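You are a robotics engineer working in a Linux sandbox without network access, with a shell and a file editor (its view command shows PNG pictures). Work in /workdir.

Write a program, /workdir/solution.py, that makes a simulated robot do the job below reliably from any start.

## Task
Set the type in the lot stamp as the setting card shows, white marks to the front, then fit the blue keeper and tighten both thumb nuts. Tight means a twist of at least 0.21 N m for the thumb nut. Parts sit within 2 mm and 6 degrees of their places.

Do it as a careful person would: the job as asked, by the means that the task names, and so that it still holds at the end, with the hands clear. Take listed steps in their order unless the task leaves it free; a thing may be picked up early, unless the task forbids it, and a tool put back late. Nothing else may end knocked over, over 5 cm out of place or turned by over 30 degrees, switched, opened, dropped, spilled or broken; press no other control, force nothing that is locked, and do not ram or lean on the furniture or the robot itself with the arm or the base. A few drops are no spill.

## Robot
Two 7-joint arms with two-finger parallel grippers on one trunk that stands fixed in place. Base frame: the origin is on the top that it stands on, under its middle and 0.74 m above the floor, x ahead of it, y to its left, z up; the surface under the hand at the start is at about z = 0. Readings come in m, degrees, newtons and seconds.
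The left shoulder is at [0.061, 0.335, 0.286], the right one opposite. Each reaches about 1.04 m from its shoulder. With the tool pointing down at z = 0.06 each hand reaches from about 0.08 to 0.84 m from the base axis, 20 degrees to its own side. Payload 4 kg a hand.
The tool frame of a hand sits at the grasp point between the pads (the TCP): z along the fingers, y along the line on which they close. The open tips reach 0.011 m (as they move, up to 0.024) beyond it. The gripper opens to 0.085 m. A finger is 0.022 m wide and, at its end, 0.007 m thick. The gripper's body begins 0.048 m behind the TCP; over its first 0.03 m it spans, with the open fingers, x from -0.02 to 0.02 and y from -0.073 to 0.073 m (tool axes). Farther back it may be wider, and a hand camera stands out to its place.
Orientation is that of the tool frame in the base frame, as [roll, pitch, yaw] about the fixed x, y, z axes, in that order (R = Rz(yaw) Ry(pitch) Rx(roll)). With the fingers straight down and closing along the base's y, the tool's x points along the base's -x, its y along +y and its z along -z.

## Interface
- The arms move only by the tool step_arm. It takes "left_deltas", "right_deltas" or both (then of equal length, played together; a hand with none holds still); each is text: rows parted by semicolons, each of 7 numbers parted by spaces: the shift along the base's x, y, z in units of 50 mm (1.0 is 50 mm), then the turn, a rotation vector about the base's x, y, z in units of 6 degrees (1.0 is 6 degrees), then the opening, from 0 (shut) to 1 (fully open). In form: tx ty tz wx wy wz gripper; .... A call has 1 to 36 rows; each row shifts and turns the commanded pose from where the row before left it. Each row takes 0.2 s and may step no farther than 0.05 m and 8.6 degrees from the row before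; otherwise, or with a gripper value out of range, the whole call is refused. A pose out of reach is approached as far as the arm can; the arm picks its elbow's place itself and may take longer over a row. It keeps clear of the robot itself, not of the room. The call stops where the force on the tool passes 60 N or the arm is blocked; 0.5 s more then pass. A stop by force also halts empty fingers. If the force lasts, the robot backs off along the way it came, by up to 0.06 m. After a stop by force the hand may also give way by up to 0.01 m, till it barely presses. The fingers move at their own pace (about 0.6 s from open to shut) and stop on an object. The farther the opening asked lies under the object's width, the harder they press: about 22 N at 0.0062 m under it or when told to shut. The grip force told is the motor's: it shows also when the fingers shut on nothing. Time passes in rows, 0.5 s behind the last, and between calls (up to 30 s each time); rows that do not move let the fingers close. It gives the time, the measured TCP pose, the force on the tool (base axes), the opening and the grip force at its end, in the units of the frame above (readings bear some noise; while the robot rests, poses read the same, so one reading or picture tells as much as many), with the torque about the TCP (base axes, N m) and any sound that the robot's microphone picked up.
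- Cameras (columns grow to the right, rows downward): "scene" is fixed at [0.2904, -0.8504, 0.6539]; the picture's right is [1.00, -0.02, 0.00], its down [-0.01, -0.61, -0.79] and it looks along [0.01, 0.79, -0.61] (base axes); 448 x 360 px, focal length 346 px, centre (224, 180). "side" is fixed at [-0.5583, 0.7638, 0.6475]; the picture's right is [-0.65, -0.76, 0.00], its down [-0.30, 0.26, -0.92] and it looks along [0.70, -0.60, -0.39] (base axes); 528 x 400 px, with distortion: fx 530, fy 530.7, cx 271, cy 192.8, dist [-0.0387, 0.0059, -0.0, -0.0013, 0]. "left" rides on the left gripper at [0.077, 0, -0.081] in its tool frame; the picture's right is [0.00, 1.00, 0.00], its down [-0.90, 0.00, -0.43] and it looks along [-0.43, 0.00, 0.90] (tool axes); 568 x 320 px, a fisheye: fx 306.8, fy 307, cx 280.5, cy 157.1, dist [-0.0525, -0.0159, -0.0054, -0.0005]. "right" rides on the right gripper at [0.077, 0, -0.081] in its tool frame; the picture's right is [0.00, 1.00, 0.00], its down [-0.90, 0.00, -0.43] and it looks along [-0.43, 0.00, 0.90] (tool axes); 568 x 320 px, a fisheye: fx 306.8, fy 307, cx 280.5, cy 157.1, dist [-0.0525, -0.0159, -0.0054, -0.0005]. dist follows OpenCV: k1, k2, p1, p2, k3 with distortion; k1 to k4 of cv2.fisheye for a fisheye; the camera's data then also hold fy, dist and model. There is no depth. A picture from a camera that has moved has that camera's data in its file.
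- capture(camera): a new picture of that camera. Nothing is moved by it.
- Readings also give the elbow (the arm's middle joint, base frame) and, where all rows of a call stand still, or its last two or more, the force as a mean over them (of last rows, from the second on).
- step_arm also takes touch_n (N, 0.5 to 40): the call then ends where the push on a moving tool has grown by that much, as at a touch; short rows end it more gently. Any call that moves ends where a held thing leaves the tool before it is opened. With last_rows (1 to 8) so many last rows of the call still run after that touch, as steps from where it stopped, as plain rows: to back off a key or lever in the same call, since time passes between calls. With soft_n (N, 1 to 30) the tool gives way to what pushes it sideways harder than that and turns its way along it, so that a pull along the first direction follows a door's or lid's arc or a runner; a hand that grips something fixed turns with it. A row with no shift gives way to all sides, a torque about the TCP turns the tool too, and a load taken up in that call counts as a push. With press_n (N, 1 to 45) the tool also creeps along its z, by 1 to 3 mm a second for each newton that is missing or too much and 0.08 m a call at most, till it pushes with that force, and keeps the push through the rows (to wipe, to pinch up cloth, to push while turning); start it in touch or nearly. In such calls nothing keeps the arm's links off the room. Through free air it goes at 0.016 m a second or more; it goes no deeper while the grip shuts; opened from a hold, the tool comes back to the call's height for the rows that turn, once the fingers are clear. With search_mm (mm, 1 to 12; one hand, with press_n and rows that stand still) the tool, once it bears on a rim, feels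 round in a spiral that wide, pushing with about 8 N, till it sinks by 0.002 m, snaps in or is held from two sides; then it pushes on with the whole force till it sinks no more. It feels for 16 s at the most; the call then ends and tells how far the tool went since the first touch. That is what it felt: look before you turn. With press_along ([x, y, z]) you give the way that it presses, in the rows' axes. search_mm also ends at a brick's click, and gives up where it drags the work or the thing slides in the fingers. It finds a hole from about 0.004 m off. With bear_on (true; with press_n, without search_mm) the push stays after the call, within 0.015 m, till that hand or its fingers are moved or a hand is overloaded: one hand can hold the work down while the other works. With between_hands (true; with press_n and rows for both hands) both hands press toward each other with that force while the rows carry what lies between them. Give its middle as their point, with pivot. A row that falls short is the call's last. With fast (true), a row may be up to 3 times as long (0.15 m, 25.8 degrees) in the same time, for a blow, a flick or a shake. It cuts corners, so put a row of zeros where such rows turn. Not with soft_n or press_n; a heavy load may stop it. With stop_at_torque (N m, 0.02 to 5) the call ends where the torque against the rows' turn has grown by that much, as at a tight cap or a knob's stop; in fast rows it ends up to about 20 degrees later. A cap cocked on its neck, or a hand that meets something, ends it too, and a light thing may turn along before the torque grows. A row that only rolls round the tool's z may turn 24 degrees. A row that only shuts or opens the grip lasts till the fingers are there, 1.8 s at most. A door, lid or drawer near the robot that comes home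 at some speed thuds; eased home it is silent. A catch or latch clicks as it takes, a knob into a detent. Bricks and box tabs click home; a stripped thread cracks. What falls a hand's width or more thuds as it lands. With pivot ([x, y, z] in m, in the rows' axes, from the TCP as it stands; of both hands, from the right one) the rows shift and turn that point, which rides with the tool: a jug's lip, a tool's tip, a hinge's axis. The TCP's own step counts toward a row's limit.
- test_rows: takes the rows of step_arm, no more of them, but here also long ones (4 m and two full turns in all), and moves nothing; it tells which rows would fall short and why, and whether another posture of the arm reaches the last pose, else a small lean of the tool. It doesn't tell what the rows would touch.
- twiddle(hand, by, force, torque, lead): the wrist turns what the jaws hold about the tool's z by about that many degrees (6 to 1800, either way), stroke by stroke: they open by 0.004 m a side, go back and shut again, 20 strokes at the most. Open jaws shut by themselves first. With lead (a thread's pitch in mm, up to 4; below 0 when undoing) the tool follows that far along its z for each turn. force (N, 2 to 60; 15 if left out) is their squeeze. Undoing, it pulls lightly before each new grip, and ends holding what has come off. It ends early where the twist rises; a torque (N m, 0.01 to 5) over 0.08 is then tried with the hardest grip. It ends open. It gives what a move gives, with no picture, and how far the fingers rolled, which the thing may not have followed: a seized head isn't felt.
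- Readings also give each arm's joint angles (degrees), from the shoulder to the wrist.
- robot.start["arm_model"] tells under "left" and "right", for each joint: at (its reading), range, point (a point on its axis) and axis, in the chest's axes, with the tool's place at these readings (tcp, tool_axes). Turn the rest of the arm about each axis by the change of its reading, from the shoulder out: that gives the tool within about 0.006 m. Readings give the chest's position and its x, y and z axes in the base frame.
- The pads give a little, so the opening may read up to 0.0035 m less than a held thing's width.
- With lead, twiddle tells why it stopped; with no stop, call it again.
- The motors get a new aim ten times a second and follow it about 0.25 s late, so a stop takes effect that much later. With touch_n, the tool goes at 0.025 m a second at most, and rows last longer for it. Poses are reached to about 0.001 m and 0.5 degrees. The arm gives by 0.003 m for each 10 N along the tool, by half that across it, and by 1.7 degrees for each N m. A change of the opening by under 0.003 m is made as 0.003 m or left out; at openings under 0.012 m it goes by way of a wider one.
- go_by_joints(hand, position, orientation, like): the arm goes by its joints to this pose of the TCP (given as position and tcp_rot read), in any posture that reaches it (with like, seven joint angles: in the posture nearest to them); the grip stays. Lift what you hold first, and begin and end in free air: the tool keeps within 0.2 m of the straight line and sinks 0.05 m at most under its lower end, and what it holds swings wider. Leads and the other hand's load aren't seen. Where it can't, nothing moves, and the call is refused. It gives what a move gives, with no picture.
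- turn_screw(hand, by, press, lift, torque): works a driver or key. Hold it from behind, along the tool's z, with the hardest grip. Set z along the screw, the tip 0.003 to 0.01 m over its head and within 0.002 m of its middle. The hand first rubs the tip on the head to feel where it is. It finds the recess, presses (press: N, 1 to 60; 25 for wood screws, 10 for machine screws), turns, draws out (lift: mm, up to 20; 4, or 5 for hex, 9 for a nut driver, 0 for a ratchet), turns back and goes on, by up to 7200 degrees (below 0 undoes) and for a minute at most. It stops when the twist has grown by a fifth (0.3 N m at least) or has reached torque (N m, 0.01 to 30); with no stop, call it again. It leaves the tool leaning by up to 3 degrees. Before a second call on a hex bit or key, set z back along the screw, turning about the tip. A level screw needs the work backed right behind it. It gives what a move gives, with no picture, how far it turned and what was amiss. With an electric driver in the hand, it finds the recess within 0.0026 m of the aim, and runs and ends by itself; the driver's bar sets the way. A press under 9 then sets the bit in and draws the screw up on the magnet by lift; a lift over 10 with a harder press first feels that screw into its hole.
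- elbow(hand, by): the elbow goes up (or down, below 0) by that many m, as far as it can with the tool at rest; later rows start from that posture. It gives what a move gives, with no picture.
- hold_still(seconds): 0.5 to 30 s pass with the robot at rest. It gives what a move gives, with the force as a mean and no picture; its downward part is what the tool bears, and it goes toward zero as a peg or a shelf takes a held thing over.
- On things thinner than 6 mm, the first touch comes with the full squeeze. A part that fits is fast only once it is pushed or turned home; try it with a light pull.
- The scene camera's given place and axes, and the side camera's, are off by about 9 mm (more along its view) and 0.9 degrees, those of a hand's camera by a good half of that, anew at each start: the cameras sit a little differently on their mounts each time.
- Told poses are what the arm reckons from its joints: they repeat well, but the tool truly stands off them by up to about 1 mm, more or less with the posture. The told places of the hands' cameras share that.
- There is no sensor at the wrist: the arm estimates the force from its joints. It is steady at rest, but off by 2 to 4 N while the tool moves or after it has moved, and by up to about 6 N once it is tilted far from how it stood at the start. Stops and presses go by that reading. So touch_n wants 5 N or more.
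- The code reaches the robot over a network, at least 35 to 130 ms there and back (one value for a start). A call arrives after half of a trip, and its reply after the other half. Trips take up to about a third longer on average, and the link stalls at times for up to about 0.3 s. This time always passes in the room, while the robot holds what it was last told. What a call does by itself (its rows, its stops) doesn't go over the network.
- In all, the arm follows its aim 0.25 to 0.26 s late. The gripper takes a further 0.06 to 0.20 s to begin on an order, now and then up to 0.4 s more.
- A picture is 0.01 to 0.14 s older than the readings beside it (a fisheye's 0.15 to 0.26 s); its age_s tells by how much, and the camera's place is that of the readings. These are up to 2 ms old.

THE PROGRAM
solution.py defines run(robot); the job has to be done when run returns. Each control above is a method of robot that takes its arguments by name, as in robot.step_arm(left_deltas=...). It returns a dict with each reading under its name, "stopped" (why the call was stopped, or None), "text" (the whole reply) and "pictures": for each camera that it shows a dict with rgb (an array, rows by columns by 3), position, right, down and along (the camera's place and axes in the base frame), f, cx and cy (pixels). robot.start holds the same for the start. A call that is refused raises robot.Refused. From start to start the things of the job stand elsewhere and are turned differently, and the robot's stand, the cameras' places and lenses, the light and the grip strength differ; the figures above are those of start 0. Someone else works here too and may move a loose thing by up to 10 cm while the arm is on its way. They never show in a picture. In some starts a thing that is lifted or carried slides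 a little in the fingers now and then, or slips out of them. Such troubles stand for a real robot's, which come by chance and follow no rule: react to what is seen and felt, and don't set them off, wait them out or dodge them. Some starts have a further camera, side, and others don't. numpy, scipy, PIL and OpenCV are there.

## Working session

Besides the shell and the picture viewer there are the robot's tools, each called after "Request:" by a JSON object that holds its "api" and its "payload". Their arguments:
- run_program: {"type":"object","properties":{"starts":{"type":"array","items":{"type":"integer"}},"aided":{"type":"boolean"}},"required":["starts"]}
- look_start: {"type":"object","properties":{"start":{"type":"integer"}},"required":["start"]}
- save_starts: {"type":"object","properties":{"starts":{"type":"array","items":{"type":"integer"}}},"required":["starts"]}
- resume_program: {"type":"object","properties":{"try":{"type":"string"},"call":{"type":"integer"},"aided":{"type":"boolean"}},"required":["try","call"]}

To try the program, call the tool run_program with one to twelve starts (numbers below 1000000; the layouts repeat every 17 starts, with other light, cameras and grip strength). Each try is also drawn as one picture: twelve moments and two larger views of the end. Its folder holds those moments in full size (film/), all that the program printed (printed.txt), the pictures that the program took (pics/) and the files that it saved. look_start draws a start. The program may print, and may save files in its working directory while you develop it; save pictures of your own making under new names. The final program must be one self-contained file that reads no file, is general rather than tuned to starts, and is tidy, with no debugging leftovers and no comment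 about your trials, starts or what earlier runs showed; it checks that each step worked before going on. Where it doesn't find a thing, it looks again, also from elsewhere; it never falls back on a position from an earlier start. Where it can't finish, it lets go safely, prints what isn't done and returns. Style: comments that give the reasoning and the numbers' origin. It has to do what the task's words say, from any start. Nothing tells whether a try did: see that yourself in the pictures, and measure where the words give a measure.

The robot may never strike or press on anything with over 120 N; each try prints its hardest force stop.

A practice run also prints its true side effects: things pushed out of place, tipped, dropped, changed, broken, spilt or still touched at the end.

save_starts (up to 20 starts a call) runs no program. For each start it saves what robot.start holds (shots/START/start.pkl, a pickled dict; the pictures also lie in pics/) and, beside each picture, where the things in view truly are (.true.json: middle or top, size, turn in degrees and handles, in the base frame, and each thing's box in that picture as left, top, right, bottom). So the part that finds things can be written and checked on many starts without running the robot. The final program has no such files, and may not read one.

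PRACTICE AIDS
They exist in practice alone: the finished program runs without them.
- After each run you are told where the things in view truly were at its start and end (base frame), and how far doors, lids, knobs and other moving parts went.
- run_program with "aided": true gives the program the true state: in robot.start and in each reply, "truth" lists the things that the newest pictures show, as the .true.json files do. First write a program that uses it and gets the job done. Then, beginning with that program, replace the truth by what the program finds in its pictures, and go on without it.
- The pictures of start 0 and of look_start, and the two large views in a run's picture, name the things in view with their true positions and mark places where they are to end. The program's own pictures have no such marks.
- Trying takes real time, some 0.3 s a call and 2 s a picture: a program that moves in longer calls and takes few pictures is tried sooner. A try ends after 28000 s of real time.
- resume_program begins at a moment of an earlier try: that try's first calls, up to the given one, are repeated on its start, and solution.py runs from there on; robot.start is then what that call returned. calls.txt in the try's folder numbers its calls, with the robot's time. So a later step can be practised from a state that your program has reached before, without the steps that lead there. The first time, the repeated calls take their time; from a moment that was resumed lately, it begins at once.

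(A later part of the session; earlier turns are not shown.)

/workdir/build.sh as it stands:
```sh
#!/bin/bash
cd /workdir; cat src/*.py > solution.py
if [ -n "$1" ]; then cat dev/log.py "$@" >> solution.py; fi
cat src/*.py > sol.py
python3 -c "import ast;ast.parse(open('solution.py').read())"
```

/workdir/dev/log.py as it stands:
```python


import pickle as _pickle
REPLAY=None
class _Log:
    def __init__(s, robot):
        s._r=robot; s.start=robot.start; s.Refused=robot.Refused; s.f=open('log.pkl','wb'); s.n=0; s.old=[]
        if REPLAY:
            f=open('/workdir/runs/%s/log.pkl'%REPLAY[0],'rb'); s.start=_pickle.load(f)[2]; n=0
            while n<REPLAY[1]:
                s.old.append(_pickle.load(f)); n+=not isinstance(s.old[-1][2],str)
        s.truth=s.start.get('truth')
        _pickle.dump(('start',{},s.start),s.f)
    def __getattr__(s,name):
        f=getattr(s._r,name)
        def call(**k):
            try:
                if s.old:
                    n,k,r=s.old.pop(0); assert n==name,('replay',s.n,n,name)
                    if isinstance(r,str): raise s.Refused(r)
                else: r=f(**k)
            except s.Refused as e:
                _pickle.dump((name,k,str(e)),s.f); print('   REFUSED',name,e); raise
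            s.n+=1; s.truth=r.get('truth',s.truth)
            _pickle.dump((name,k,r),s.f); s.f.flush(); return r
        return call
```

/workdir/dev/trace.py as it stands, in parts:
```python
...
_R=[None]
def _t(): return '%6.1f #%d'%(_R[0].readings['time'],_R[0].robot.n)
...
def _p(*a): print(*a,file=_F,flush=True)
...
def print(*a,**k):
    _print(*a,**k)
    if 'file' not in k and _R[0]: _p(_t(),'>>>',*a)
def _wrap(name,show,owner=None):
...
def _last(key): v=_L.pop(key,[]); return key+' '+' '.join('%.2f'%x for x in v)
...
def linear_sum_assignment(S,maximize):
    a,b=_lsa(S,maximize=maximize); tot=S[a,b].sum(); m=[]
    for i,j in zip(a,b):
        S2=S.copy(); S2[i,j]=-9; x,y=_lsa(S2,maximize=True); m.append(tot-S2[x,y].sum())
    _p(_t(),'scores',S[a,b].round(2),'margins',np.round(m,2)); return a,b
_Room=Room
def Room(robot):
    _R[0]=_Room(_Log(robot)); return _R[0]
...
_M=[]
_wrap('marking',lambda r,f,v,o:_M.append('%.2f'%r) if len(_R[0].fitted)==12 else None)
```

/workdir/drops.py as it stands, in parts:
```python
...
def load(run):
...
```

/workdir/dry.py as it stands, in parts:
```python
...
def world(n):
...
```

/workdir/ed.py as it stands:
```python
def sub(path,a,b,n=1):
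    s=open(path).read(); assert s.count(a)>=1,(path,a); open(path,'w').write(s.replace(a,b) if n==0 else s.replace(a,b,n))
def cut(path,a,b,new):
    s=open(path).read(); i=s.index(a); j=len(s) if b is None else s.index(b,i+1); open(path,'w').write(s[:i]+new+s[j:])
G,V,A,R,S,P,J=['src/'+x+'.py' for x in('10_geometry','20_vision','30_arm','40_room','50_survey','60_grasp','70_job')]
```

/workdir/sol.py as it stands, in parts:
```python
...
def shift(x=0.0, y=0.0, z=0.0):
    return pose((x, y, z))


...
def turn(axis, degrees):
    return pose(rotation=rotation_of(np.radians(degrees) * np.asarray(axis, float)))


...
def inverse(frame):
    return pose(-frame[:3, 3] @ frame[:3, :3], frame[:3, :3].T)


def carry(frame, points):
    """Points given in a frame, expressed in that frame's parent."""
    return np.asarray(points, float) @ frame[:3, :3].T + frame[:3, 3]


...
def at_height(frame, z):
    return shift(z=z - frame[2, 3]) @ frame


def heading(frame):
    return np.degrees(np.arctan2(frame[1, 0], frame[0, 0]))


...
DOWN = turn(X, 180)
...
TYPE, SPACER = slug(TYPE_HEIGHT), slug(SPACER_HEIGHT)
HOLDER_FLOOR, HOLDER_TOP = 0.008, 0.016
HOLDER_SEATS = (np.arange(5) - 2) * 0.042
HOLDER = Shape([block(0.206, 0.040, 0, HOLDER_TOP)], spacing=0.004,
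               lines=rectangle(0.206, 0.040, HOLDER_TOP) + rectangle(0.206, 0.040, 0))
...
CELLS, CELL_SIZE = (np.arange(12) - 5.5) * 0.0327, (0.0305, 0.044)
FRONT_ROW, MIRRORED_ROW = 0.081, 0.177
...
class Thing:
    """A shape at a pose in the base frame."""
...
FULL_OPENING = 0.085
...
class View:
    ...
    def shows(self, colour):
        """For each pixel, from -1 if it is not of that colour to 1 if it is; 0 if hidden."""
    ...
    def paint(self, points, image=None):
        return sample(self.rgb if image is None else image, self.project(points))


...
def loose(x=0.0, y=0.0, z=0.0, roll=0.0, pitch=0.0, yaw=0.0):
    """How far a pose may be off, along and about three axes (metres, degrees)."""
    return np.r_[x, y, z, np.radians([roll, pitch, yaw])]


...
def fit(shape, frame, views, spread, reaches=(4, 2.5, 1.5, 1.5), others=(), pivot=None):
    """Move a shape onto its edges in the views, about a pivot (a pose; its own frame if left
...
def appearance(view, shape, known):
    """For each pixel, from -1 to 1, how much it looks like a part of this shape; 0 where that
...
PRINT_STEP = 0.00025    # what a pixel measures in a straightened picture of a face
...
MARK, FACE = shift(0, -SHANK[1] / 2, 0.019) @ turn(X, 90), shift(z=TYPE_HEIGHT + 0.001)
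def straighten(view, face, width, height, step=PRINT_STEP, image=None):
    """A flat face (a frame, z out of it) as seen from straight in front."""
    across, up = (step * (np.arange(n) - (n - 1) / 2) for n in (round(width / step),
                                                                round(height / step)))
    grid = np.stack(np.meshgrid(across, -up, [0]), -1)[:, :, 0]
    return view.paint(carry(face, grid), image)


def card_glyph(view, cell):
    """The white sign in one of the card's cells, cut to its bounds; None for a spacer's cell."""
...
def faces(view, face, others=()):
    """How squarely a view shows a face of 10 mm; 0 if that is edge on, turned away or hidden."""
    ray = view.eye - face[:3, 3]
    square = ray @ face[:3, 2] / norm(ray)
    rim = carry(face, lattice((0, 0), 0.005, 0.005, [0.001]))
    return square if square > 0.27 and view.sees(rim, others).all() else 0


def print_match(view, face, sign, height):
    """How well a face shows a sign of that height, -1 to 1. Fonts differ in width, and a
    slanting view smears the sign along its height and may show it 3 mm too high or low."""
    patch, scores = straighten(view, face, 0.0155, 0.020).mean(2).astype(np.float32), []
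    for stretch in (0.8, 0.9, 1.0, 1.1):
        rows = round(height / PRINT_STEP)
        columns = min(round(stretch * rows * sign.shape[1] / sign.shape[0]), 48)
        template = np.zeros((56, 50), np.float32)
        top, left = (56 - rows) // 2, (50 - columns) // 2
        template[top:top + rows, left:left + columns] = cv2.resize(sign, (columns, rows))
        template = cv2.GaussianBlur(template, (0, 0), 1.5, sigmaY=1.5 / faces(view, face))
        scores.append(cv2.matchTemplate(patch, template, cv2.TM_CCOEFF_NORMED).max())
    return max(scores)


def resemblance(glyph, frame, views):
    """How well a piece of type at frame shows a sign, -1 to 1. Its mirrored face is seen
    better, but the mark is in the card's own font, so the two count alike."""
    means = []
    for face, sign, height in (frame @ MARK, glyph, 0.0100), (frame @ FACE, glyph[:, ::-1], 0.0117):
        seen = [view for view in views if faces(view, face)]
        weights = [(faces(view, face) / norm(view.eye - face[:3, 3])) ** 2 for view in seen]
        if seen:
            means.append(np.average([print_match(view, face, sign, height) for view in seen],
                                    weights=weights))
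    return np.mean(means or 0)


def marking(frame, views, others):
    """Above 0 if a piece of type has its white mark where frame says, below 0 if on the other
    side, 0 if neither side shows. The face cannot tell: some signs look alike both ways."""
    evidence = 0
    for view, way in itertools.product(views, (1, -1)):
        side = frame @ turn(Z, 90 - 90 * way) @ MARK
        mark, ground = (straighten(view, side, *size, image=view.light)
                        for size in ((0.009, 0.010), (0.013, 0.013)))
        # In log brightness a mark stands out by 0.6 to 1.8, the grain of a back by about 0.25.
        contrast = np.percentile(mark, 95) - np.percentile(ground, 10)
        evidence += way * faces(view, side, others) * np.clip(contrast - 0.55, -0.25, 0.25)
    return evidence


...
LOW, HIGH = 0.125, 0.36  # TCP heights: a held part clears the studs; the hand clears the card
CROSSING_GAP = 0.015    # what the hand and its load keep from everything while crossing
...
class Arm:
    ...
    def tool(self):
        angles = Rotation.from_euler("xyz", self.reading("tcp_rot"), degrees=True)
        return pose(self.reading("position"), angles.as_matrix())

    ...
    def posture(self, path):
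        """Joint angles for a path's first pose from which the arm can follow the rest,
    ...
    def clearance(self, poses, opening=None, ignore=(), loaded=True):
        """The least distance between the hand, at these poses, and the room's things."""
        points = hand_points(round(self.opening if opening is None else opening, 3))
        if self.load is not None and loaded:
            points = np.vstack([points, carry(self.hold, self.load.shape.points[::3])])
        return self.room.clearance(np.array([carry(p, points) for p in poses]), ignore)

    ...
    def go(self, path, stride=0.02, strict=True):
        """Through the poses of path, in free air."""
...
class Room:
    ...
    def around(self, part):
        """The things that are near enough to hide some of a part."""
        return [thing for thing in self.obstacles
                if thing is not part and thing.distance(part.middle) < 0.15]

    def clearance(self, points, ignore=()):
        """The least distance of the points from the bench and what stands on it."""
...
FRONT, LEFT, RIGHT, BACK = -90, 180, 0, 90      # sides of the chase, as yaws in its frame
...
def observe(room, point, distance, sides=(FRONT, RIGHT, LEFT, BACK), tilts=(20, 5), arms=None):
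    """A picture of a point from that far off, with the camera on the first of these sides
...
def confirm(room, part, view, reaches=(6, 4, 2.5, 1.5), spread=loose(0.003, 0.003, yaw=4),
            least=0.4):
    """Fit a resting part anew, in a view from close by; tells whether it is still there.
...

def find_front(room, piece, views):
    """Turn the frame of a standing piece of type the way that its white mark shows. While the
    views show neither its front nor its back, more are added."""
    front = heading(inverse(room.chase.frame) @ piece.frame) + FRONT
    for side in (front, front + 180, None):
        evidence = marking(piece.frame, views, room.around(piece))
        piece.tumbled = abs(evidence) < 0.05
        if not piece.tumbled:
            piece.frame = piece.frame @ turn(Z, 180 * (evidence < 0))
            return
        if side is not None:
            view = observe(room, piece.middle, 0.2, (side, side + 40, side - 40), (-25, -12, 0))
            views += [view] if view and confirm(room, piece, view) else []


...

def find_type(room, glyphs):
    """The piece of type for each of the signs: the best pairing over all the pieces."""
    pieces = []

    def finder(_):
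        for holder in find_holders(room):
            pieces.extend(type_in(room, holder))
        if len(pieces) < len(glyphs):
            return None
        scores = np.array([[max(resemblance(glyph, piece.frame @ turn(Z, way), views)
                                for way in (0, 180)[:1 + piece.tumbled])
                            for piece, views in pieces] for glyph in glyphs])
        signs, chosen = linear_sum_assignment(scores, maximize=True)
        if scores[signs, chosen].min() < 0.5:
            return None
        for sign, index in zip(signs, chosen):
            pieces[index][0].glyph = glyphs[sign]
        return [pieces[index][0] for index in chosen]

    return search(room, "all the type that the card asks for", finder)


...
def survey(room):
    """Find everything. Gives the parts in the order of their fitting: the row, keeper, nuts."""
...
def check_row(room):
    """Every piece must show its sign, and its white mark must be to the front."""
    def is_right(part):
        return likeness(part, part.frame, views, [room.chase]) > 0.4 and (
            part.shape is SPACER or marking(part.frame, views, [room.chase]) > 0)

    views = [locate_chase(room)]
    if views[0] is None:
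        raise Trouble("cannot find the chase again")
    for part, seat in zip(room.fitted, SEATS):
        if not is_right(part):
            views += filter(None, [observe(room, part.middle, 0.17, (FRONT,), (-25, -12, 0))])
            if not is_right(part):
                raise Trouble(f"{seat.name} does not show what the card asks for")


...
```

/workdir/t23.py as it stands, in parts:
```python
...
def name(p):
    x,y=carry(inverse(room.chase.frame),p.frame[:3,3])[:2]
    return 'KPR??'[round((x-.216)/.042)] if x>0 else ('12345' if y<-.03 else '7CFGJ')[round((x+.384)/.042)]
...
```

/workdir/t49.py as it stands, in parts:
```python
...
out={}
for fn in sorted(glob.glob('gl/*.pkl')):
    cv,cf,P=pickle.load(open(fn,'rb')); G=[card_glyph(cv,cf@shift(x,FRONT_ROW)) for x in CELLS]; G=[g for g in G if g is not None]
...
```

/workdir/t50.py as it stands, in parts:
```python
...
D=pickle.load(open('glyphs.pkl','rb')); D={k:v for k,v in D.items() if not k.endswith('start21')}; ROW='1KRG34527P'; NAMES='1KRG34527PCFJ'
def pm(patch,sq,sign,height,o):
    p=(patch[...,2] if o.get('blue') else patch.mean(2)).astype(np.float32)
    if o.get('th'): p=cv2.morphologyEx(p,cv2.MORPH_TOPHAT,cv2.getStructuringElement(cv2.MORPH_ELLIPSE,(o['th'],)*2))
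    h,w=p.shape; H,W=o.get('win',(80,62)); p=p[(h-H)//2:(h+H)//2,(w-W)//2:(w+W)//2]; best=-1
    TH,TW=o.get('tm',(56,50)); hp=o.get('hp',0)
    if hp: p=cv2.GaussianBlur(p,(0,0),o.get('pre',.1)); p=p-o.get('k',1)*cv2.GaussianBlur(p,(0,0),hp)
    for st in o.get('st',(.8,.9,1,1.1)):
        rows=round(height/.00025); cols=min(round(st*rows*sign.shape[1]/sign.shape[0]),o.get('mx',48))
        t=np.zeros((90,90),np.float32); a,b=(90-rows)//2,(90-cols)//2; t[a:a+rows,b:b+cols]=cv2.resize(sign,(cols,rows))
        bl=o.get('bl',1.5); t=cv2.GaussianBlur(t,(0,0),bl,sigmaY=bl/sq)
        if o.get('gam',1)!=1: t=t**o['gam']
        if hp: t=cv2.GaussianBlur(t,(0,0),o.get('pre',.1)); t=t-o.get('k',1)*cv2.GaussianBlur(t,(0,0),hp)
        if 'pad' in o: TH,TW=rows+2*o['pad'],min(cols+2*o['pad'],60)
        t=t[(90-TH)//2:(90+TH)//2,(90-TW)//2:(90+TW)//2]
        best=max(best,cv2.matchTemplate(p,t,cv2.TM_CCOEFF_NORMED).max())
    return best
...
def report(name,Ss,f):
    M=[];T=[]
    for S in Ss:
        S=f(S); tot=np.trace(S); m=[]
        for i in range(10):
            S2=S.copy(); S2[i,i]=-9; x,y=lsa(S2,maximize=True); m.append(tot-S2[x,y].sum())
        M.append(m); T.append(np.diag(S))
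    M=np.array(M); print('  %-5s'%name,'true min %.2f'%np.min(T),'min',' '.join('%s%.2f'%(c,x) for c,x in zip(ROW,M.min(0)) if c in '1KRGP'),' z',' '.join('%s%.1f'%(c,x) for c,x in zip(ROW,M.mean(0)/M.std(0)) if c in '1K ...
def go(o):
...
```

```bash
cd /workdir && cat > e.py <<'E'
from ed import *
cut(V,'def print_match','\ndef resemblance','''def print_match(view, face, sign, height):
    """How well a face shows a sign of that height, -1 to 1. Fonts differ in width, and a
    slanting view smears the sign along its height and may show it 4 mm too high or low."""
    patch, scores = straighten(view, face, 0.0155, 0.020).mean(2).astype(np.float32), []
    rows = round(height / PRINT_STEP)
    for stretch in (0.8, 0.9, 1.0, 1.1):
        # The template is 12 by 9.5 mm, so that it keeps off the piece's bright surroundings.
        columns = min(round(stretch * rows * sign.shape[1] / sign.shape[0]), 38)
        template = np.zeros((48, 38), np.float32)
        top, left = (48 - rows) // 2, (38 - columns) // 2
        template[top:top + rows, left:left + columns] = cv2.resize(sign, (columns, rows))
        template = cv2.GaussianBlur(template, (0, 0), 2, sigmaY=2 / faces(view, face),
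                                    borderType=cv2.BORDER_CONSTANT)
        scores.append(cv2.matchTemplate(patch, template, cv2.TM_CCOEFF_NORMED).max())
    return max(scores)

''')
cut(S,'def find_front','\ndef find_type','''def look_at_front(room, frame):
    """A picture of the mark of a piece of type at frame, from as low down as an arm can
    manage; None if none can."""
    side = heading(inverse(room.chase.frame) @ frame) + FRONT
    looks = (observe(room, carry(frame, TYPE.middle), 0.19, (side, side + 40, side - 40), (tilt,))
             for tilt in (-25, -12, 0))
    return next(filter(None, looks), None)


def find_front(room, piece, views):
    """Turn the frame of a standing piece of type the way that its white mark shows. While the
    views show neither its front nor its back, more are added."""
    for way in (0, 180, None):
        evidence = marking(piece.frame, views, room.around(piece))
        piece.tumbled = abs(evidence) < 0.05
        if not piece.tumbled:
            piece.frame = piece.frame @ turn(Z, 180 * (evidence < 0))
            return
        if way is not None:
            view = look_at_front(room, piece.frame @ turn(Z, way))
            views += [view] if view and confirm(room, piece, view) else []


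def type_in(room, holder):
    """The pieces that stand in a holder, each with the pictures that show it."""
    point = carry(holder.frame, (0, 0, 0.035))
    # A slanting view from the front shows the marks, a steep one the faces.
    looks = [observe(room, point, 0.19, (FRONT,), (-25, -12)),
             observe(room, point, 0.21, (FRONT, RIGHT, LEFT), (12, 0))]
    views = list(filter(None, looks)) or list(room.overview)
    holder.frame, _ = fit(HOLDER, holder.frame, views, loose(0.003, 0.003, yaw=1), (6, 4, 2, 1.5))
    images, pieces = [appearance(view, TYPE, ()) for view in views], []
    for x in HOLDER_SEATS:
        frame = holder.frame @ shift(x, 0, HOLDER_FLOOR)
        # A full seat gives over 0.4, an empty one under -0.9.
        if np.mean([view.paint(carry(frame, TYPE.core), image)
                    for view, image in zip(views, images)]) > -0.25:
            frame, _ = fit(TYPE, frame, views, loose(0.0007, 0.0007, yaw=1), (2.5, 1.5, 1.5),
                           [holder])
            pieces.append(Thing(TYPE, frame, "piece of type"))
    room.things += pieces
    for piece in pieces:
        find_front(room, piece, views)
        # 1 and J differ by a stroke of their marks, which smears if seen at under 22 degrees.
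        if max(faces(view, piece.frame @ MARK) for view in views) < 0.37:
            views += filter(None, [look_at_front(room, piece.frame)])
    return [(piece, views) for piece in pieces]

''')
sub(S,'''        if scores[signs, chosen].min() < 0.5:
''','''        # The right piece scores over 0.8; a low score means that a holder is yet to be found.
        if scores[signs, chosen].min() < 0.7:
''')
sub(J,'''            views += filter(None, [observe(room, part.middle, 0.17, (FRONT,), (-25, -12, 0))])
''','''            views += filter(None, [look_at_front(room, part.frame)])
''')
sub('dev/trace.py',"_wrap('marking',lambda r,f,v,o:_M.append('%.2f'%r) if len(_R[0].fitted)==12 else None)","_wrap('marking',lambda r,f,v,o:_M.append('%s/%.2f'%(_last('like')[-4:],r)) if len(_R[0].fitted)==12 else None)\n_wrap('look_at_front',lambda r,room,f:'%s %.2f'%(r.arm.name,faces(r,f@MARK)) if r else 'None')")
E
python3 e.py && ./build.sh dev/trace.py && cat > t52.py <<'E'
from dry import *
for n in (1,4,2,9):
    m,room=world(n)
    for a in room.arms: a.go([at_height(a.tool,.36)])
    import sol
    class Vw: pass
    def look(self):
        v=Vw(); v.arm=self; v.eye=(self.tool@self.mount)[:3,3]; return v
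    Arm.look=look; out=[]
    for c in '135KR':
        p=[t for t in room.things if t.name==c][0]; t=time.time(); v=look_at_front(room,p.frame)
        if v: ray=v.eye-(p.frame@MARK)[:3,3]; out.append('%s %s %.2f %.0fs'%(c,v.arm.name,ray@(p.frame@MARK)[:3,2]/norm(ray),time.time()-t))
        else: out.append(c+' None')
    print(n,out,m.bad)
E
python3 t52.py
```

```text
1 ['1 left 0.21 2s', '3 right 0.29 0s', '5 right 0.50 0s', 'K right 0.50 0s', 'R left 0.67 1s'] []
4 ['1 left 0.21 0s', '3 right 0.29 0s', '5 right 0.50 0s', 'K right 0.50 0s', 'R left 0.67 1s'] []
2 ['1 right 0.50 0s', '3 right 0.50 0s', '5 right 0.67 0s', 'K right 0.50 0s', 'R right 0.50 0s'] []
9 ['1 right 0.36 0s', '3 right 0.50 0s', '5 right 0.50 0s', 'K right 0.50 0s', 'R right 0.50 0s'] []
```

```bash
cd /workdir && ls dev && cat build.sh && cat > dev/only.py <<'E'
# dev only: the survey alone
def run(robot):
    room=Room(robot)
    try: survey(room)
    except Trouble as e: print('Stopped',e)
E
./build.sh dev/trace.py dev/only.py && cat sm.sh
```

```text
drops.py
job0.py
job1.py
lift0.py
log.py
only_survey.py
stress.py
survey0.py
survey1.py
swing.py
trace.py
#!/bin/bash
cd /workdir; cat src/*.py > solution.py
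if [ -n "$1" ]; then cat dev/log.py "$@" >> solution.py; fi
cat src/*.py > sol.py
python3 -c "import ast;ast.parse(open('solution.py').read())"
#!/bin/bash
# short summary of a batch
for r in runs/$1*; do echo "== $r"; grep -E "scores|survey|>>>|wiggle|DETOUR|find_front" $r/trace.txt | grep -v "stamp is set" | sed -E 's/scores \[[^]]*\]//' | cut -c1-150; grep -E "calibrate|check_row" $r/trace.txt | awk '/calibrate/{printf "%s %s ",$4,$7} /check_row/{m=9;for(i=4;i<=NF;i++)if($i<m)m=$i; printf "marks>=%s",m} END{print ""}'; grep twiddle $r/trace.txt | sed -E 's/.*twiddle \(([0-9.]*), ([0-9.]*), ([0-9.-]*),.*\)( the)?.*/\2:\3\4/; s/ the/!/; s/\.0//g; s/0\.//' | tr '\n' ' '; echo; done
```

Request:
{"api": "run_program", "payload": {"starts": [1,4,18,21], "aided": true}}

```text
start 1: the program ran to its end; ended at 375 s after 182 calls; force stops 0; side effects: none; picture: runs/042_start1/film.png
truly, at the start (base frame, m): letter p type middle [0.355, -0.238, 0.027], turned -90.0 degrees; figure seven type middle [0.355, 0.404, 0.027], turned -90.0 degrees; brass spacer middle [0.273, -0.47, 0.017], turned 72.0 degrees; figure two type middle [0.245, 0.362, 0.027], turned -90.0 degrees; figure five type middle [0.245, 0.236, 0.027], turned -90.0 degrees; figure four type middle [0.245, 0.278, 0.027], turned -90.0 degrees; figure three type middle [0.245, 0.32, 0.027], turned -90.0 degrees; brass spacer middle [0.163, -0.267, 0.017], turned -56.0 degrees; letter g type middle [0.355, 0.278, 0.027], turned -90.0 degrees; letter r type middle [0.355, -0.28, 0.027], turned -90.0 degrees; letter k type middle [0.355, -0.196, 0.027], turned -90.0 degrees; figure one type middle [0.245, 0.404, 0.027], turned -90.0 degrees; keeper plate middle [0.142, 0.067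, 0.004], turned 72.0 degrees; thumb nut middle [0.183, -0.113, 0.008], turned -79.0 degrees; thumb nut middle [0.231, -0.308, 0.008], turned 155.0 degrees; setting card middle [0.555, -0.096, 0.133], turned -91.0 degrees
truly, at the end (base frame, m): letter p type middle [0.355, -0.238, 0.027], turned -90.0 degrees; figure seven type middle [0.355, 0.404, 0.027], turned -90.0 degrees; brass spacer middle [0.273, -0.47, 0.017], turned 72.0 degrees; figure two type middle [0.245, 0.362, 0.027], turned -90.0 degrees; figure five type middle [0.245, 0.236, 0.027], turned -90.0 degrees; figure four type middle [0.245, 0.278, 0.027], turned -90.0 degrees; figure three type middle [0.245, 0.32, 0.027], turned -90.0 degrees; brass spacer middle [0.163, -0.267, 0.017], turned -56.0 degrees; letter g type middle [0.355, 0.278, 0.027], turned -90.0 degrees; letter r type middle [0.355, -0.28, 0.027], turned -90.0 degrees; letter k type middle [0.355, -0.196, 0.027], turned -90.0 degrees; figure one type middle [0.245, 0.404, 0.027], turned -90.0 degrees; keeper plate middle [0.142, 0.067, 0.004], turned 72.0 degrees; thumb nut middle [0.183, -0.113, 0.008], turned -79.0 degrees; thumb nut middle [0.231, -0.308, 0.008], turned 155.0 degrees; type chase middle [0.325, 0.02, 0.033], turned -90.0 degrees

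start 4: the program ran to its end; ended at 302 s after 160 calls; force stops 0; side effects: none; picture: runs/042_start4/film.png
truly, at the start (base frame, m): letter p type middle [0.355, -0.238, 0.027], turned -90.0 degrees; figure seven type middle [0.355, 0.404, 0.027], turned -90.0 degrees; brass spacer middle [0.204, -0.197, 0.017], turned 75.0 degrees; figure two type middle [0.245, 0.362, 0.027], turned -90.0 degrees; figure five type middle [0.245, 0.236, 0.027], turned -90.0 degrees; figure four type middle [0.245, 0.278, 0.027], turned -90.0 degrees; figure three type middle [0.245, 0.32, 0.027], turned -90.0 degrees; brass spacer middle [0.202, -0.316, 0.017], turned 81.0 degrees; letter g type middle [0.355, 0.278, 0.027], turned -90.0 degrees; letter r type middle [0.355, -0.28, 0.027], turned -90.0 degrees; letter k type middle [0.355, -0.196, 0.027], turned -90.0 degrees; figure one type middle [0.245, 0.404, 0.027], turned -90.0 degrees; keeper plate middle [0.127, -0.087, 0.004], turned 100.0 degrees; thumb nut middle [0.26, -0.137, 0.008], turned -98.0 degrees; thumb nut middle [0.267, -0.26, 0.008], turned 0.0 degrees; setting card middle [0.526, 0.008, 0.133], turned -92.0 degrees
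truly, at the end (base frame, m): letter p type middle [0.355, -0.238, 0.027], turned -90.0 degrees; figure seven type middle [0.355, 0.404, 0.027], turned -90.0 degrees; brass spacer middle [0.204, -0.197, 0.017], turned 75.0 degrees; figure two type middle [0.245, 0.362, 0.027], turned -90.0 degrees; figure five type middle [0.245, 0.236, 0.027], turned -90.0 degrees; figure four type middle [0.245, 0.278, 0.027], turned -90.0 degrees; figure three type middle [0.245, 0.32, 0.027], turned -90.0 degrees; brass spacer middle [0.202, -0.316, 0.017], turned 81.0 degrees; letter g type middle [0.355, 0.278, 0.027], turned -90.0 degrees; letter r type middle [0.355, -0.28, 0.027], turned -90.0 degrees; letter k type middle [0.355, -0.196, 0.027], turned -90.0 degrees; figure one type middle [0.245, 0.404, 0.027], turned -90.0 degrees; keeper plate middle [0.127, -0.087, 0.004], turned 100.0 degrees; thumb nut middle [0.26, -0.137, 0.008], turned -98.0 degrees; thumb nut middle [0.267, -0.26, 0.008], turned 0.0 degrees; type chase middle [0.325, 0.02, 0.033], turned -90.0 degrees

start 18: the program ran to its end; ended at 385 s after 176 calls; force stops 0; side effects: none; picture: runs/042_start18/film.png
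truly, at the start (base frame, m): letter p type middle [0.355, -0.238, 0.027], turned -90.0 degrees; figure seven type middle [0.355, 0.404, 0.027], turned -90.0 degrees; brass spacer middle [0.273, -0.47, 0.017], turned 72.0 degrees; figure two type middle [0.245, 0.362, 0.027], turned -90.0 degrees; figure five type middle [0.245, 0.236, 0.027], turned -90.0 degrees; figure four type middle [0.245, 0.278, 0.027], turned -90.0 degrees; figure three type middle [0.245, 0.32, 0.027], turned -90.0 degrees; brass spacer middle [0.163, -0.267, 0.017], turned -57.0 degrees; letter g type middle [0.355, 0.278, 0.027], turned -90.0 degrees; letter r type middle [0.355, -0.28, 0.027], turned -90.0 degrees; letter k type middle [0.355, -0.196, 0.027], turned -90.0 degrees; figure one type middle [0.245, 0.404, 0.027], turned -90.0 degrees; keeper plate middle [0.142, 0.067, 0.004], turned 72.0 degrees; thumb nut middle [0.183, -0.113, 0.008], turned -79.0 degrees; thumb nut middle [0.231, -0.308, 0.008], turned 155.0 degrees; letter j type middle [0.355, 0.236, 0.027], turned -90.0 degrees
truly, at the end (base frame, m): letter p type middle [0.355, -0.238, 0.027], turned -90.0 degrees; figure seven type middle [0.355, 0.404, 0.027], turned -90.0 degrees; brass spacer middle [0.273, -0.47, 0.017], turned 72.0 degrees; figure two type middle [0.245, 0.362, 0.027], turned -90.0 degrees; figure five type middle [0.245, 0.236, 0.027], turned -90.0 degrees; figure four type middle [0.245, 0.278, 0.027], turned -90.0 degrees; figure three type middle [0.245, 0.32, 0.027], turned -90.0 degrees; brass spacer middle [0.163, -0.267, 0.017], turned -57.0 degrees; letter g type middle [0.355, 0.278, 0.027], turned -90.0 degrees; letter r type middle [0.355, -0.28, 0.027], turned -90.0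 degrees; letter k type middle [0.355, -0.196, 0.027], turned -90.0 degrees; figure one type middle [0.245, 0.404, 0.027], turned -90.0 degrees; keeper plate middle [0.142, 0.067, 0.004], turned 72.0 degrees; thumb nut middle [0.183, -0.113, 0.008], turned -79.0 degrees; thumb nut middle [0.231, -0.308, 0.008], turned 155.0 degrees; type chase middle [0.325, 0.02, 0.033], turned -90.0 degrees
   REFUSED go_by_joints it found no way there; nothing moved

start 21: the program ran to its end; ended at 314 s after 166 calls; force stops 0; side effects: none; picture: runs/042_start21/film.png
truly, at the start (base frame, m): letter p type middle [0.355, -0.238, 0.027], turned -90.0 degrees; figure seven type middle [0.355, 0.404, 0.027], turned -90.0 degrees; brass spacer middle [0.204, -0.197, 0.017], turned 75.0 degrees; figure two type middle [0.245, 0.362, 0.027], turned -90.0 degrees; figure five type middle [0.245, 0.236, 0.027], turned -90.0 degrees; figure four type middle [0.245, 0.278, 0.027], turned -90.0 degrees; figure three type middle [0.245, 0.32, 0.027], turned -90.0 degrees; brass spacer middle [0.202, -0.316, 0.017], turned 81.0 degrees; letter g type middle [0.355, 0.278, 0.027], turned -90.0 degrees; letter r type middle [0.355, -0.28, 0.027], turned -90.0 degrees; letter k type middle [0.355, -0.196, 0.027], turned -90.0 degrees; figure one type middle [0.245, 0.404, 0.027], turned -90.0 degrees; keeper plate middle [0.127, -0.087, 0.004], turned 100.0 degrees; thumb nut middle [0.26, -0.137, 0.008], turned -98.0 degrees; thumb nut middle [0.267, -0.26, 0.008], turned 0.0 degrees; letter j type middle [0.355, 0.236, 0.027], turned -90.0 degrees
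truly, at the end (base frame, m): letter p type middle [0.355, -0.238, 0.027], turned -90.0 degrees; figure seven type middle [0.355, 0.404, 0.027], turned -90.0 degrees; brass spacer middle [0.204, -0.197, 0.017], turned 75.0 degrees; figure two type middle [0.245, 0.362, 0.027], turned -90.0 degrees; figure five type middle [0.245, 0.236, 0.027], turned -90.0 degrees; figure four type middle [0.245, 0.278, 0.027], turned -90.0 degrees; figure three type middle [0.245, 0.32, 0.027], turned -90.0 degrees; brass spacer middle [0.202, -0.316, 0.017], turned 81.0 degrees; letter g type middle [0.355, 0.278, 0.027], turned -90.0 degrees; letter r type middle [0.355, -0.28, 0.027], turned -90.0 degrees; letter k type middle [0.355, -0.196, 0.027], turned -90.0 degrees; figure one type middle [0.245, 0.404, 0.027], turned -90.0 degrees; keeper plate middle [0.127, -0.087, 0.004], turned 100.0 degrees; thumb nut middle [0.26, -0.137, 0.008], turned -98.0 degrees; thumb nut middle [0.267, -0.26, 0.008], turned 0.0 degrees; type chase middle [0.325, 0.02, 0.033], turned -90.0 degrees
```

```bash
cd /workdir && for r in runs/042*; do echo == $r; grep -E "scores|survey|look_at|find_front|confirm|TROUBLE" $r/trace.txt | cut -c1-170; done
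```

```text
== runs/042_start1
 164.9 #100 look_at_front left 0.00
 164.9 #100 confirm True (-383.7 -79.9 8.0|0.4 0.0) sup 0.75 0.84 0.80 0.57 like 0.94
 173.1 #104 look_at_front left 0.65
 173.1 #104 confirm True (-384.0 -79.8 8.0|-1.2 0.0) sup 0.85 like 1.00
 181.4 #108 look_at_front left 0.00
 194.2 #114 look_at_front right 0.00
 198.2 #118 look_at_front right 0.29
 202.8 #122 look_at_front right 0.50
 213.8 #130 scores [0.85 0.94 0.88 0.91 0.92 0.92 0.95 0.88 0.97 0.95] margins [0.08 0.29 0.18 0.18 0.17 0.28 0.36 0.28 0.3  0.1 ]
 375.1 #182 survey JKRG_3452_7P
== runs/042_start18
 175.8 #95 look_at_front left 0.00
 175.8 #95 confirm True (-383.5 -80.5 8.0|-2.6 0.0) sup 0.76 0.76 0.78 0.54 like 0.98
 183.5 #99 look_at_front left 0.68
 183.5 #99 confirm True (-383.2 -79.9 8.0|-1.3 0.0) sup 0.87 like 1.00
 191.2 #103 look_at_front left 0.00
 204.2 #109 look_at_front right 0.00
 210.2 #111 call TROUBLE go_by_joints was refused: it found no way there; nothing moved
 222.5 #117 look_at_front right 0.47
 233.6 #125 scores [0.84 0.92 0.92 0.9  0.95 0.93 0.95 0.89 0.97 0.95] margins [0.01 0.27 0.2  0.17 0.19 0.24 0.35 0.22 0.24 0.09]
 385.3 #175 survey JKRG_3452_7P
== runs/042_start21
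 156.7 #96 look_at_front left 0.00
 156.7 #96 confirm True (-383.5 -80.7 8.0|-3.2 0.0) sup 0.75 0.80 0.74 0.53 like 0.98
 164.3 #100 look_at_front left 0.67
 164.3 #100 confirm True (-383.6 -79.1 8.0|-1.7 0.0) sup 0.86 like 1.00
 172.0 #104 look_at_front left 0.00
 185.5 #111 look_at_front right 0.00
 202.1 #119 look_at_front right 0.51
 213.0 #127 scores [0.86 0.93 0.9  0.89 0.94 0.92 0.95 0.89 0.97 0.96] margins [0.06 0.26 0.18 0.15 0.2  0.23 0.34 0.22 0.25 0.1 ]
 313.5 #166 survey JKRG_3452_7P
== runs/042_start4
 142.4 #89 look_at_front left 0.00
 142.4 #89 confirm True (-383.5 -80.6 8.0|-0.4 0.0) sup 0.71 0.70 0.76 0.53 like 0.99
 149.9 #93 look_at_front left 0.69
 149.9 #93 confirm True (-383.7 -79.5 8.0|-0.3 0.0) sup 0.82 like 1.00
 157.5 #97 look_at_front left 0.00
 170.2 #103 look_at_front right 0.00
 174.0 #107 look_at_front right 0.31
 178.5 #111 look_at_front right 0.50
 189.7 #119 scores [0.86 0.93 0.9  0.87 0.93 0.92 0.94 0.86 0.96 0.94] margins [0.07 0.24 0.18 0.21 0.15 0.24 0.33 0.18 0.25 0.08]
 302.0 #160 survey JKRG_3452_7P
```

```bash
cd /workdir && python3 - <<'E'
s=open('t50.py').read()
s=s.replace("for st in o.get('st',(.8,.9,1,1.1)):","for st in (o.get('st',(.8,.9,1,1.1)) if height>.0105 else (.8,.9,1,1.1)):")
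s=s.replace("        t=np.zeros((90,90)","        if cols>o.get('only',99) and st<.75: continue\n        t=np.zeros((90,90)")
s=s.replace("if c in '1KRGP'","if c in '1KRG27P'")
open('t50.py','w').write(s)
E
export OMP_NUM_THREADS=1 OPENBLAS_NUM_THREADS=1; time python3 t50.py "[dict(tm=(48,38),mx=38,bl=2,**o) for o in ({},dict(st=(.4,.6,.8,.95,1.1)),dict(st=(.55,.8,.95,1.1)),dict(st=(.55,.8,.95,1.1),only=18))]" | grep -v "2:1\|mark"
```

```text
{'tm': (48, 38), 'mx': 38, 'bl': 2}
  both  true min 0.82 min 10.06 K0.21 R0.15 G0.13 20.16 70.18 P0.07  z 17.1 K8.0 R11.8 G7.6 25.9 78.8 P8.4
  face  true min 0.69 min 1-0.03 K0.24 R0.12 G0.16 20.17 70.15 P0.06  z 10.4 K10.4 R6.0 G8.6 25.1 76.1 P7.8
{'tm': (48, 38), 'mx': 38, 'bl': 2, 'st': (0.4, 0.6, 0.8, 0.95, 1.1)}
  both  true min 0.83 min 10.07 K0.18 R0.13 G0.13 20.07 70.14 P0.07  z 18.5 K7.0 R10.2 G8.3 24.8 712.3 P7.8
  face  true min 0.73 min 1-0.06 K0.04 R-0.03 G-0.02 2-0.04 70.09 P0.02  z 1-1.6 K2.3 R0.9 G1.6 20.1 78.1 P4.0
{'tm': (48, 38), 'mx': 38, 'bl': 2, 'st': (0.55, 0.8, 0.95, 1.1)}
  both  true min 0.83 min 10.07 K0.20 R0.13 G0.13 20.08 70.15 P0.07  z 18.4 K7.5 R10.8 G7.6 24.3 78.8 P8.3
  face  true min 0.72 min 1-0.00 K0.20 R0.06 G0.13 2-0.00 70.10 P0.08  z 12.1 K7.1 R5.4 G8.5 21.6 75.1 P9.4
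{'tm': (48, 38), 'mx': 38, 'bl': 2, 'st': (0.55, 0.8, 0.95, 1.1), 'only': 18}
  both  true min 0.82 min 10.07 K0.20 R0.15 G0.13 20.08 70.15 P0.07  z 18.4 K7.7 R11.8 G7.6 24.3 78.8 P8.4
  face  true min 0.69 min 10.00 K0.24 R0.12 G0.16 2-0.00 70.10 P0.08  z 12.3 K10.5 R6.3 G8.9 21.6 75.1 P9.4
real	1m2.113s
user	1m59.885s
sys	0m0.591s
```

```bash
cd /workdir && cat > t53.py <<'E'
from dry import *
for n in (1,9):
    m,room=world(n)
    for c in '13':
      p=[t for t in room.things if t.name==c][0]; point=p.middle
      for distance in (.19,.25,.32):
        out=[]
        for tilt in (-45,-35,-25,-12):
          for az in (0,20,-20,40,-40,55,-55,65,-65):
            for arm in room.arms:
                attitude = turn(Z, heading(room.chase.frame) + FRONT+az) @ DOWN @ turn(Y, tilt)
                camera = attitude @ arm.mount @ turn(X, 6)
                tool = shift(*(point - camera[:3, 3] - distance * camera[:3, 2])) @ attitude
                if (tool[2, 3] < LOW - 0.02 or arm.clearance([tool], FULL_OPENING) < CROSSING_GAP or arm.posture([tool]) is None): continue
                ray=(tool@arm.mount)[:3,3]-(p.frame@MARK)[:3,3]; out.append((round(ray@(p.frame@MARK)[:3,2]/norm(ray),2),'%s%d/%d'%(arm.name[0],tilt,az)))
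        print(n,c,distance,*['%s:%.2f'%(b,a) for a,b in sorted(out)[::-1][:9]])
E
python3 t53.py
```

```text
1 1 0.19 l-45/-55:0.48 l-35/-55:0.42 l-45/-65:0.34 l-35/-65:0.30 r-25/65:0.25 l-25/-65:0.25 r-12/65:0.17
1 1 0.25 l-45/-40:0.67 l-35/-40:0.60 l-25/-40:0.51 l-45/-55:0.49 l-35/-55:0.43 l-25/-55:0.37 l-12/-40:0.37 l-45/-65:0.35 l-35/-65:0.31
1 1 0.32 l-45/-40:0.67 l-35/-40:0.60 l-25/-40:0.51 l-45/-55:0.49 l-35/-55:0.44 l-25/-55:0.38 l-12/-40:0.37 l-45/-65:0.35 l-35/-65:0.32
1 3 0.19 r-45/55:0.48 r-35/55:0.42 r-25/55:0.36 l-45/65:0.34 r-45/65:0.33 r-25/65:0.25 r-12/55:0.25 r-12/65:0.17
1 3 0.25 r-35/55:0.43 l-35/55:0.43 r-25/55:0.37 r-45/65:0.35 l-45/65:0.35 l-45/-65:0.35 l-35/65:0.31 l-35/-65:0.31 r-25/65:0.26
1 3 0.32 l-45/-55:0.49 l-25/55:0.38 r-25/55:0.37 l-45/-65:0.35 l-35/65:0.32 l-35/-65:0.32 r-35/65:0.31 r-25/65:0.27 r-12/55:0.27
9 1 0.19 l-45/-55:0.48 r-35/55:0.43 l-35/-55:0.42 r-25/55:0.36 r-12/40:0.36 l-25/-55:0.36 l-12/-40:0.36 l-45/-65:0.33 r-35/65:0.30
9 1 0.25 l-45/-40:0.67 l-35/-40:0.60 l-25/-40:0.51 l-45/-55:0.49 l-12/-20:0.46 r-35/55:0.44 l-35/-55:0.43 r-25/55:0.37 r-12/40:0.37
9 1 0.32 l-45/-40:0.67 l-25/-20:0.64 l-35/-40:0.60 l-25/-40:0.51 l-45/-55:0.49 l-12/-20:0.47 l-35/-55:0.44 r-25/55:0.38 l-25/55:0.38
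9 3 0.19 r-45/40:0.66 r-35/40:0.59 r-25/40:0.50 r-45/55:0.48 r-12/0:0.48 r-12/20:0.45 r-12/-20:0.45 r-35/55:0.43 r-25/55:0.36
9 3 0.25 r-45/40:0.67 r-35/40:0.60 r-25/40:0.51 r-45/55:0.49 l-45/55:0.49 l-45/-55:0.49 r-35/55:0.44 l-35/55:0.44 r-25/55:0.37
9 3 0.32 r-35/40:0.61 l-35/40:0.60 r-25/40:0.52 l-25/40:0.51 l-45/-55:0.49 r-35/55:0.44 l-35/55:0.44 l-35/-55:0.44 r-25/55:0.38
```

```bash
cd /workdir && cat > e.py <<'E'
from ed import *
cut(V,'def print_match','\ndef marking','''def print_match(view, face, sign, height):
    """How well a face shows a sign of that height, -1 to 1. Fonts differ in width, and a
    slanting view smears the sign and may show it 4 mm off its place."""
    patch, scores = straighten(view, face, 0.018, 0.020).mean(2).astype(np.float32), []
    ray, rows = carry(inverse(face), view.eye), round(height / PRINT_STEP)
    smear = 2 / np.sqrt(1 - (ray[:2] / norm(ray)) ** 2)
    for stretch in (0.8, 0.9, 1.0, 1.1):
        # The template is 12 by 9.5 mm, so that it keeps off the piece's bright surroundings.
        columns = min(round(stretch * rows * sign.shape[1] / sign.shape[0]), 38)
        template = np.zeros((48, 38), np.float32)
        top, left = (48 - rows) // 2, (38 - columns) // 2
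        template[top:top + rows, left:left + columns] = cv2.resize(sign, (columns, rows))
        template = cv2.GaussianBlur(template, (0, 0), smear[0], sigmaY=smear[1],
                                    borderType=cv2.BORDER_CONSTANT)
        scores.append(cv2.matchTemplate(patch, template, cv2.TM_CCOEFF_NORMED).max())
    return max(scores)


def resemblance(glyph, frame, views, unseen=None):
    """How well a piece of type at frame shows a sign, -1 to 1. Its mirrored face is seen
    better, but the mark is in the card's own font, so the two count alike. One that no view
    shows counts as unseen, if that is given."""
    means = []
    for face, sign, height in (frame @ MARK, glyph, 0.0098), (frame @ FACE, glyph[:, ::-1], 0.0117):
        seen = [view for view in views if faces(view, face)]
        weights = [(faces(view, face) / norm(view.eye - face[:3, 3])) ** 2 for view in seen]
        if seen:
            means.append(np.average([print_match(view, face, sign, height) for view in seen],
                                    weights=weights))
        elif unseen is not None:
            means.append(unseen)
    return np.mean(means or 0)

''')
cut(S,'def look_at_front','\ndef find_front','''def look_at_front(room, frame):
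    """A picture of the mark of a piece of type at frame, as square on as an arm can manage;
    None if none can. Close to the trunk there is room only for a look from aside."""
    side = heading(inverse(room.chase.frame) @ frame) + FRONT
    looks = (observe(room, carry(frame, TYPE.middle), distance, side + swing * np.r_[0, 1, -1],
                     (tilt,)) for distance, swing, tilt in
             ((0.19, 40, -25), (0.25, 40, -35), (0.25, 55, -35), (0.2, 40, -10), (0.2, 20, 0)))
    return next(filter(None, looks), None)

''')
sub(S,'''        scores = np.array([[max(resemblance(glyph, piece.frame @ turn(Z, way), views)
''','''        # The right mark scores about 0.95, a similar one 0.8: an unseen one may be the right one.
        scores = np.array([[max(resemblance(glyph, piece.frame @ turn(Z, way), views, 0.95)
''')
sub('dev/trace.py',"    _p(_t(),'scores',","    _p(_t(),'raw1',np.sort(S[0])[::-1][:3].round(2)); _p(_t(),'scores',")
E
python3 e.py && ./build.sh dev/trace.py dev/only.py && cat > t54.py <<'E'
from data import *
import pickle,glob
from t50 import report,NAMES
def go(fn):
    cv,cf,P=pickle.load(open(fn,'rb')); G=[g for g in(card_glyph(cv,cf@shift(x,FRONT_ROW)) for x in CELLS) if g is not None]; D={n:(f,v) for n,f,v in P}
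    return np.array([[resemblance(g,*D[n],.95) for n in NAMES] for g in G])
from multiprocessing import Pool
F=sorted(glob.glob('gl/*.pkl')); S=Pool(2).map(go,F)
report('all',S,lambda s:s); report('not21',[s for s,f in zip(S,F) if 'start21' not in f],lambda s:s)
E
export OMP_NUM_THREADS=1 OPENBLAS_NUM_THREADS=1; python3 t54.py
```

```text
  all   true min 0.81 min 10.04 K0.21 R0.12 G0.13 20.15 70.15 P0.07  z 15.1 K7.9 R9.1 G7.8 25.3 77.6 P8.2
  not21 true min 0.81 min 10.05 K0.21 R0.12 G0.13 20.16 70.18 P0.07  z 16.4 K7.7 R9.4 G7.7 25.8 78.8 P8.0
```

Request:
{"api": "run_program", "payload": {"starts": [18,21], "aided": true}}

```text
start 18: the program ran to its end; ended at 442 s after 252 calls; force stops 0; side effects: none; picture: runs/043_start18/film.png
truly, at the start (base frame, m): letter p type middle [0.355, -0.238, 0.027], turned -90.0 degrees; figure seven type middle [0.355, 0.404, 0.027], turned -90.0 degrees; brass spacer middle [0.273, -0.47, 0.017], turned 72.0 degrees; figure two type middle [0.245, 0.362, 0.027], turned -90.0 degrees; figure five type middle [0.245, 0.236, 0.027], turned -90.0 degrees; figure four type middle [0.245, 0.278, 0.027], turned -90.0 degrees; figure three type middle [0.245, 0.32, 0.027], turned -90.0 degrees; brass spacer middle [0.163, -0.267, 0.017], turned -57.0 degrees; letter g type middle [0.355, 0.278, 0.027], turned -90.0 degrees; letter r type middle [0.355, -0.28, 0.027], turned -90.0 degrees; letter k type middle [0.355, -0.196, 0.027], turned -90.0 degrees; figure one type middle [0.245, 0.404, 0.027], turned -90.0 degrees; keeper plate middle [0.142, 0.067, 0.004], turned 72.0 degrees; thumb nut middle [0.183, -0.113, 0.008], turned -79.0 degrees; thumb nut middle [0.231, -0.308, 0.008],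 turned 155.0 degrees; letter j type middle [0.355, 0.236, 0.027], turned -90.0 degrees
truly, at the end (base frame, m): letter p type middle [0.355, -0.238, 0.027], turned -90.0 degrees; figure seven type middle [0.355, 0.404, 0.027], turned -90.0 degrees; brass spacer middle [0.273, -0.47, 0.017], turned 72.0 degrees; figure two type middle [0.245, 0.362, 0.027], turned -90.0 degrees; figure five type middle [0.245, 0.236, 0.027], turned -90.0 degrees; figure four type middle [0.245, 0.278, 0.027], turned -90.0 degrees; figure three type middle [0.245, 0.32, 0.027], turned -90.0 degrees; brass spacer middle [0.163, -0.267, 0.017], turned -57.0 degrees; letter g type middle [0.355, 0.278, 0.027], turned -90.0 degrees; letter r type middle [0.355, -0.28, 0.027], turned -90.0 degrees; letter k type middle [0.355, -0.196, 0.027], turned -90.0 degrees; figure one type middle [0.245, 0.404, 0.027], turned -90.0 degrees; keeper plate middle [0.142, 0.067, 0.004], turned 72.0 degrees; thumb nut middle [0.183, -0.113, 0.008], turned -79.0 degrees; thumb nut middle [0.231, -0.308, 0.008], turned 155.0 degrees; letter c type middle [0.355, 0.362, 0.027], turned -90.0 degrees
   REFUSED go_by_joints it found no way there; nothing moved
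   REFUSED go_by_joints it found no way there; nothing moved
Stopped cannot find all the type that the card asks for

start 21: the program ran to its end; ended at 236 s after 140 calls; force stops 0; side effects: none; picture: runs/043_start21/film.png
truly, at the start (base frame, m): letter p type middle [0.355, -0.238, 0.027], turned -90.0 degrees; figure seven type middle [0.355, 0.404, 0.027], turned -90.0 degrees; brass spacer middle [0.204, -0.197, 0.017], turned 75.0 degrees; figure two type middle [0.245, 0.362, 0.027], turned -90.0 degrees; figure five type middle [0.245, 0.236, 0.027], turned -90.0 degrees; figure four type middle [0.245, 0.278, 0.027], turned -90.0 degrees; figure three type middle [0.245, 0.32, 0.027], turned -90.0 degrees; brass spacer middle [0.202, -0.316, 0.017], turned 81.0 degrees; letter g type middle [0.355, 0.278, 0.027], turned -90.0 degrees; letter r type middle [0.355, -0.28, 0.027], turned -90.0 degrees; letter k type middle [0.355, -0.196, 0.027], turned -90.0 degrees; figure one type middle [0.245, 0.404, 0.027], turned -90.0 degrees; keeper plate middle [0.127, -0.087, 0.004], turned 100.0 degrees; thumb nut middle [0.26, -0.137, 0.008], turned -98.0 degrees; thumb nut middle [0.267, -0.26, 0.008], turned 0.0 degrees; letter j type middle [0.355, 0.236, 0.027], turned -90.0 degrees
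truly, at the end (base frame, m): letter p type middle [0.355, -0.238, 0.027], turned -90.0 degrees; figure seven type middle [0.355, 0.404, 0.027], turned -90.0 degrees; brass spacer middle [0.204, -0.197, 0.017], turned 75.0 degrees; figure two type middle [0.245, 0.362, 0.027], turned -90.0 degrees; figure five type middle [0.245, 0.236, 0.027], turned -90.0 degrees; figure four type middle [0.245, 0.278, 0.027], turned -90.0 degrees; figure three type middle [0.245, 0.32, 0.027], turned -90.0 degrees; brass spacer middle [0.202, -0.316, 0.017], turned 81.0 degrees; letter g type middle [0.355, 0.278, 0.027], turned -90.0 degrees; letter r type middle [0.355, -0.28, 0.027], turned -90.0 degrees; letter k type middle [0.355, -0.196, 0.027], turned -90.0 degrees; figure one type middle [0.245, 0.404, 0.027], turned -90.0 degrees; keeper plate middle [0.127, -0.087, 0.004], turned 100.0 degrees; thumb nut middle [0.26, -0.137, 0.008], turned -98.0 degrees; thumb nut middle [0.267, -0.26, 0.008], turned 0.0 degrees; type chase middle [0.325, 0.02, 0.033], turned -90.0 degrees
```

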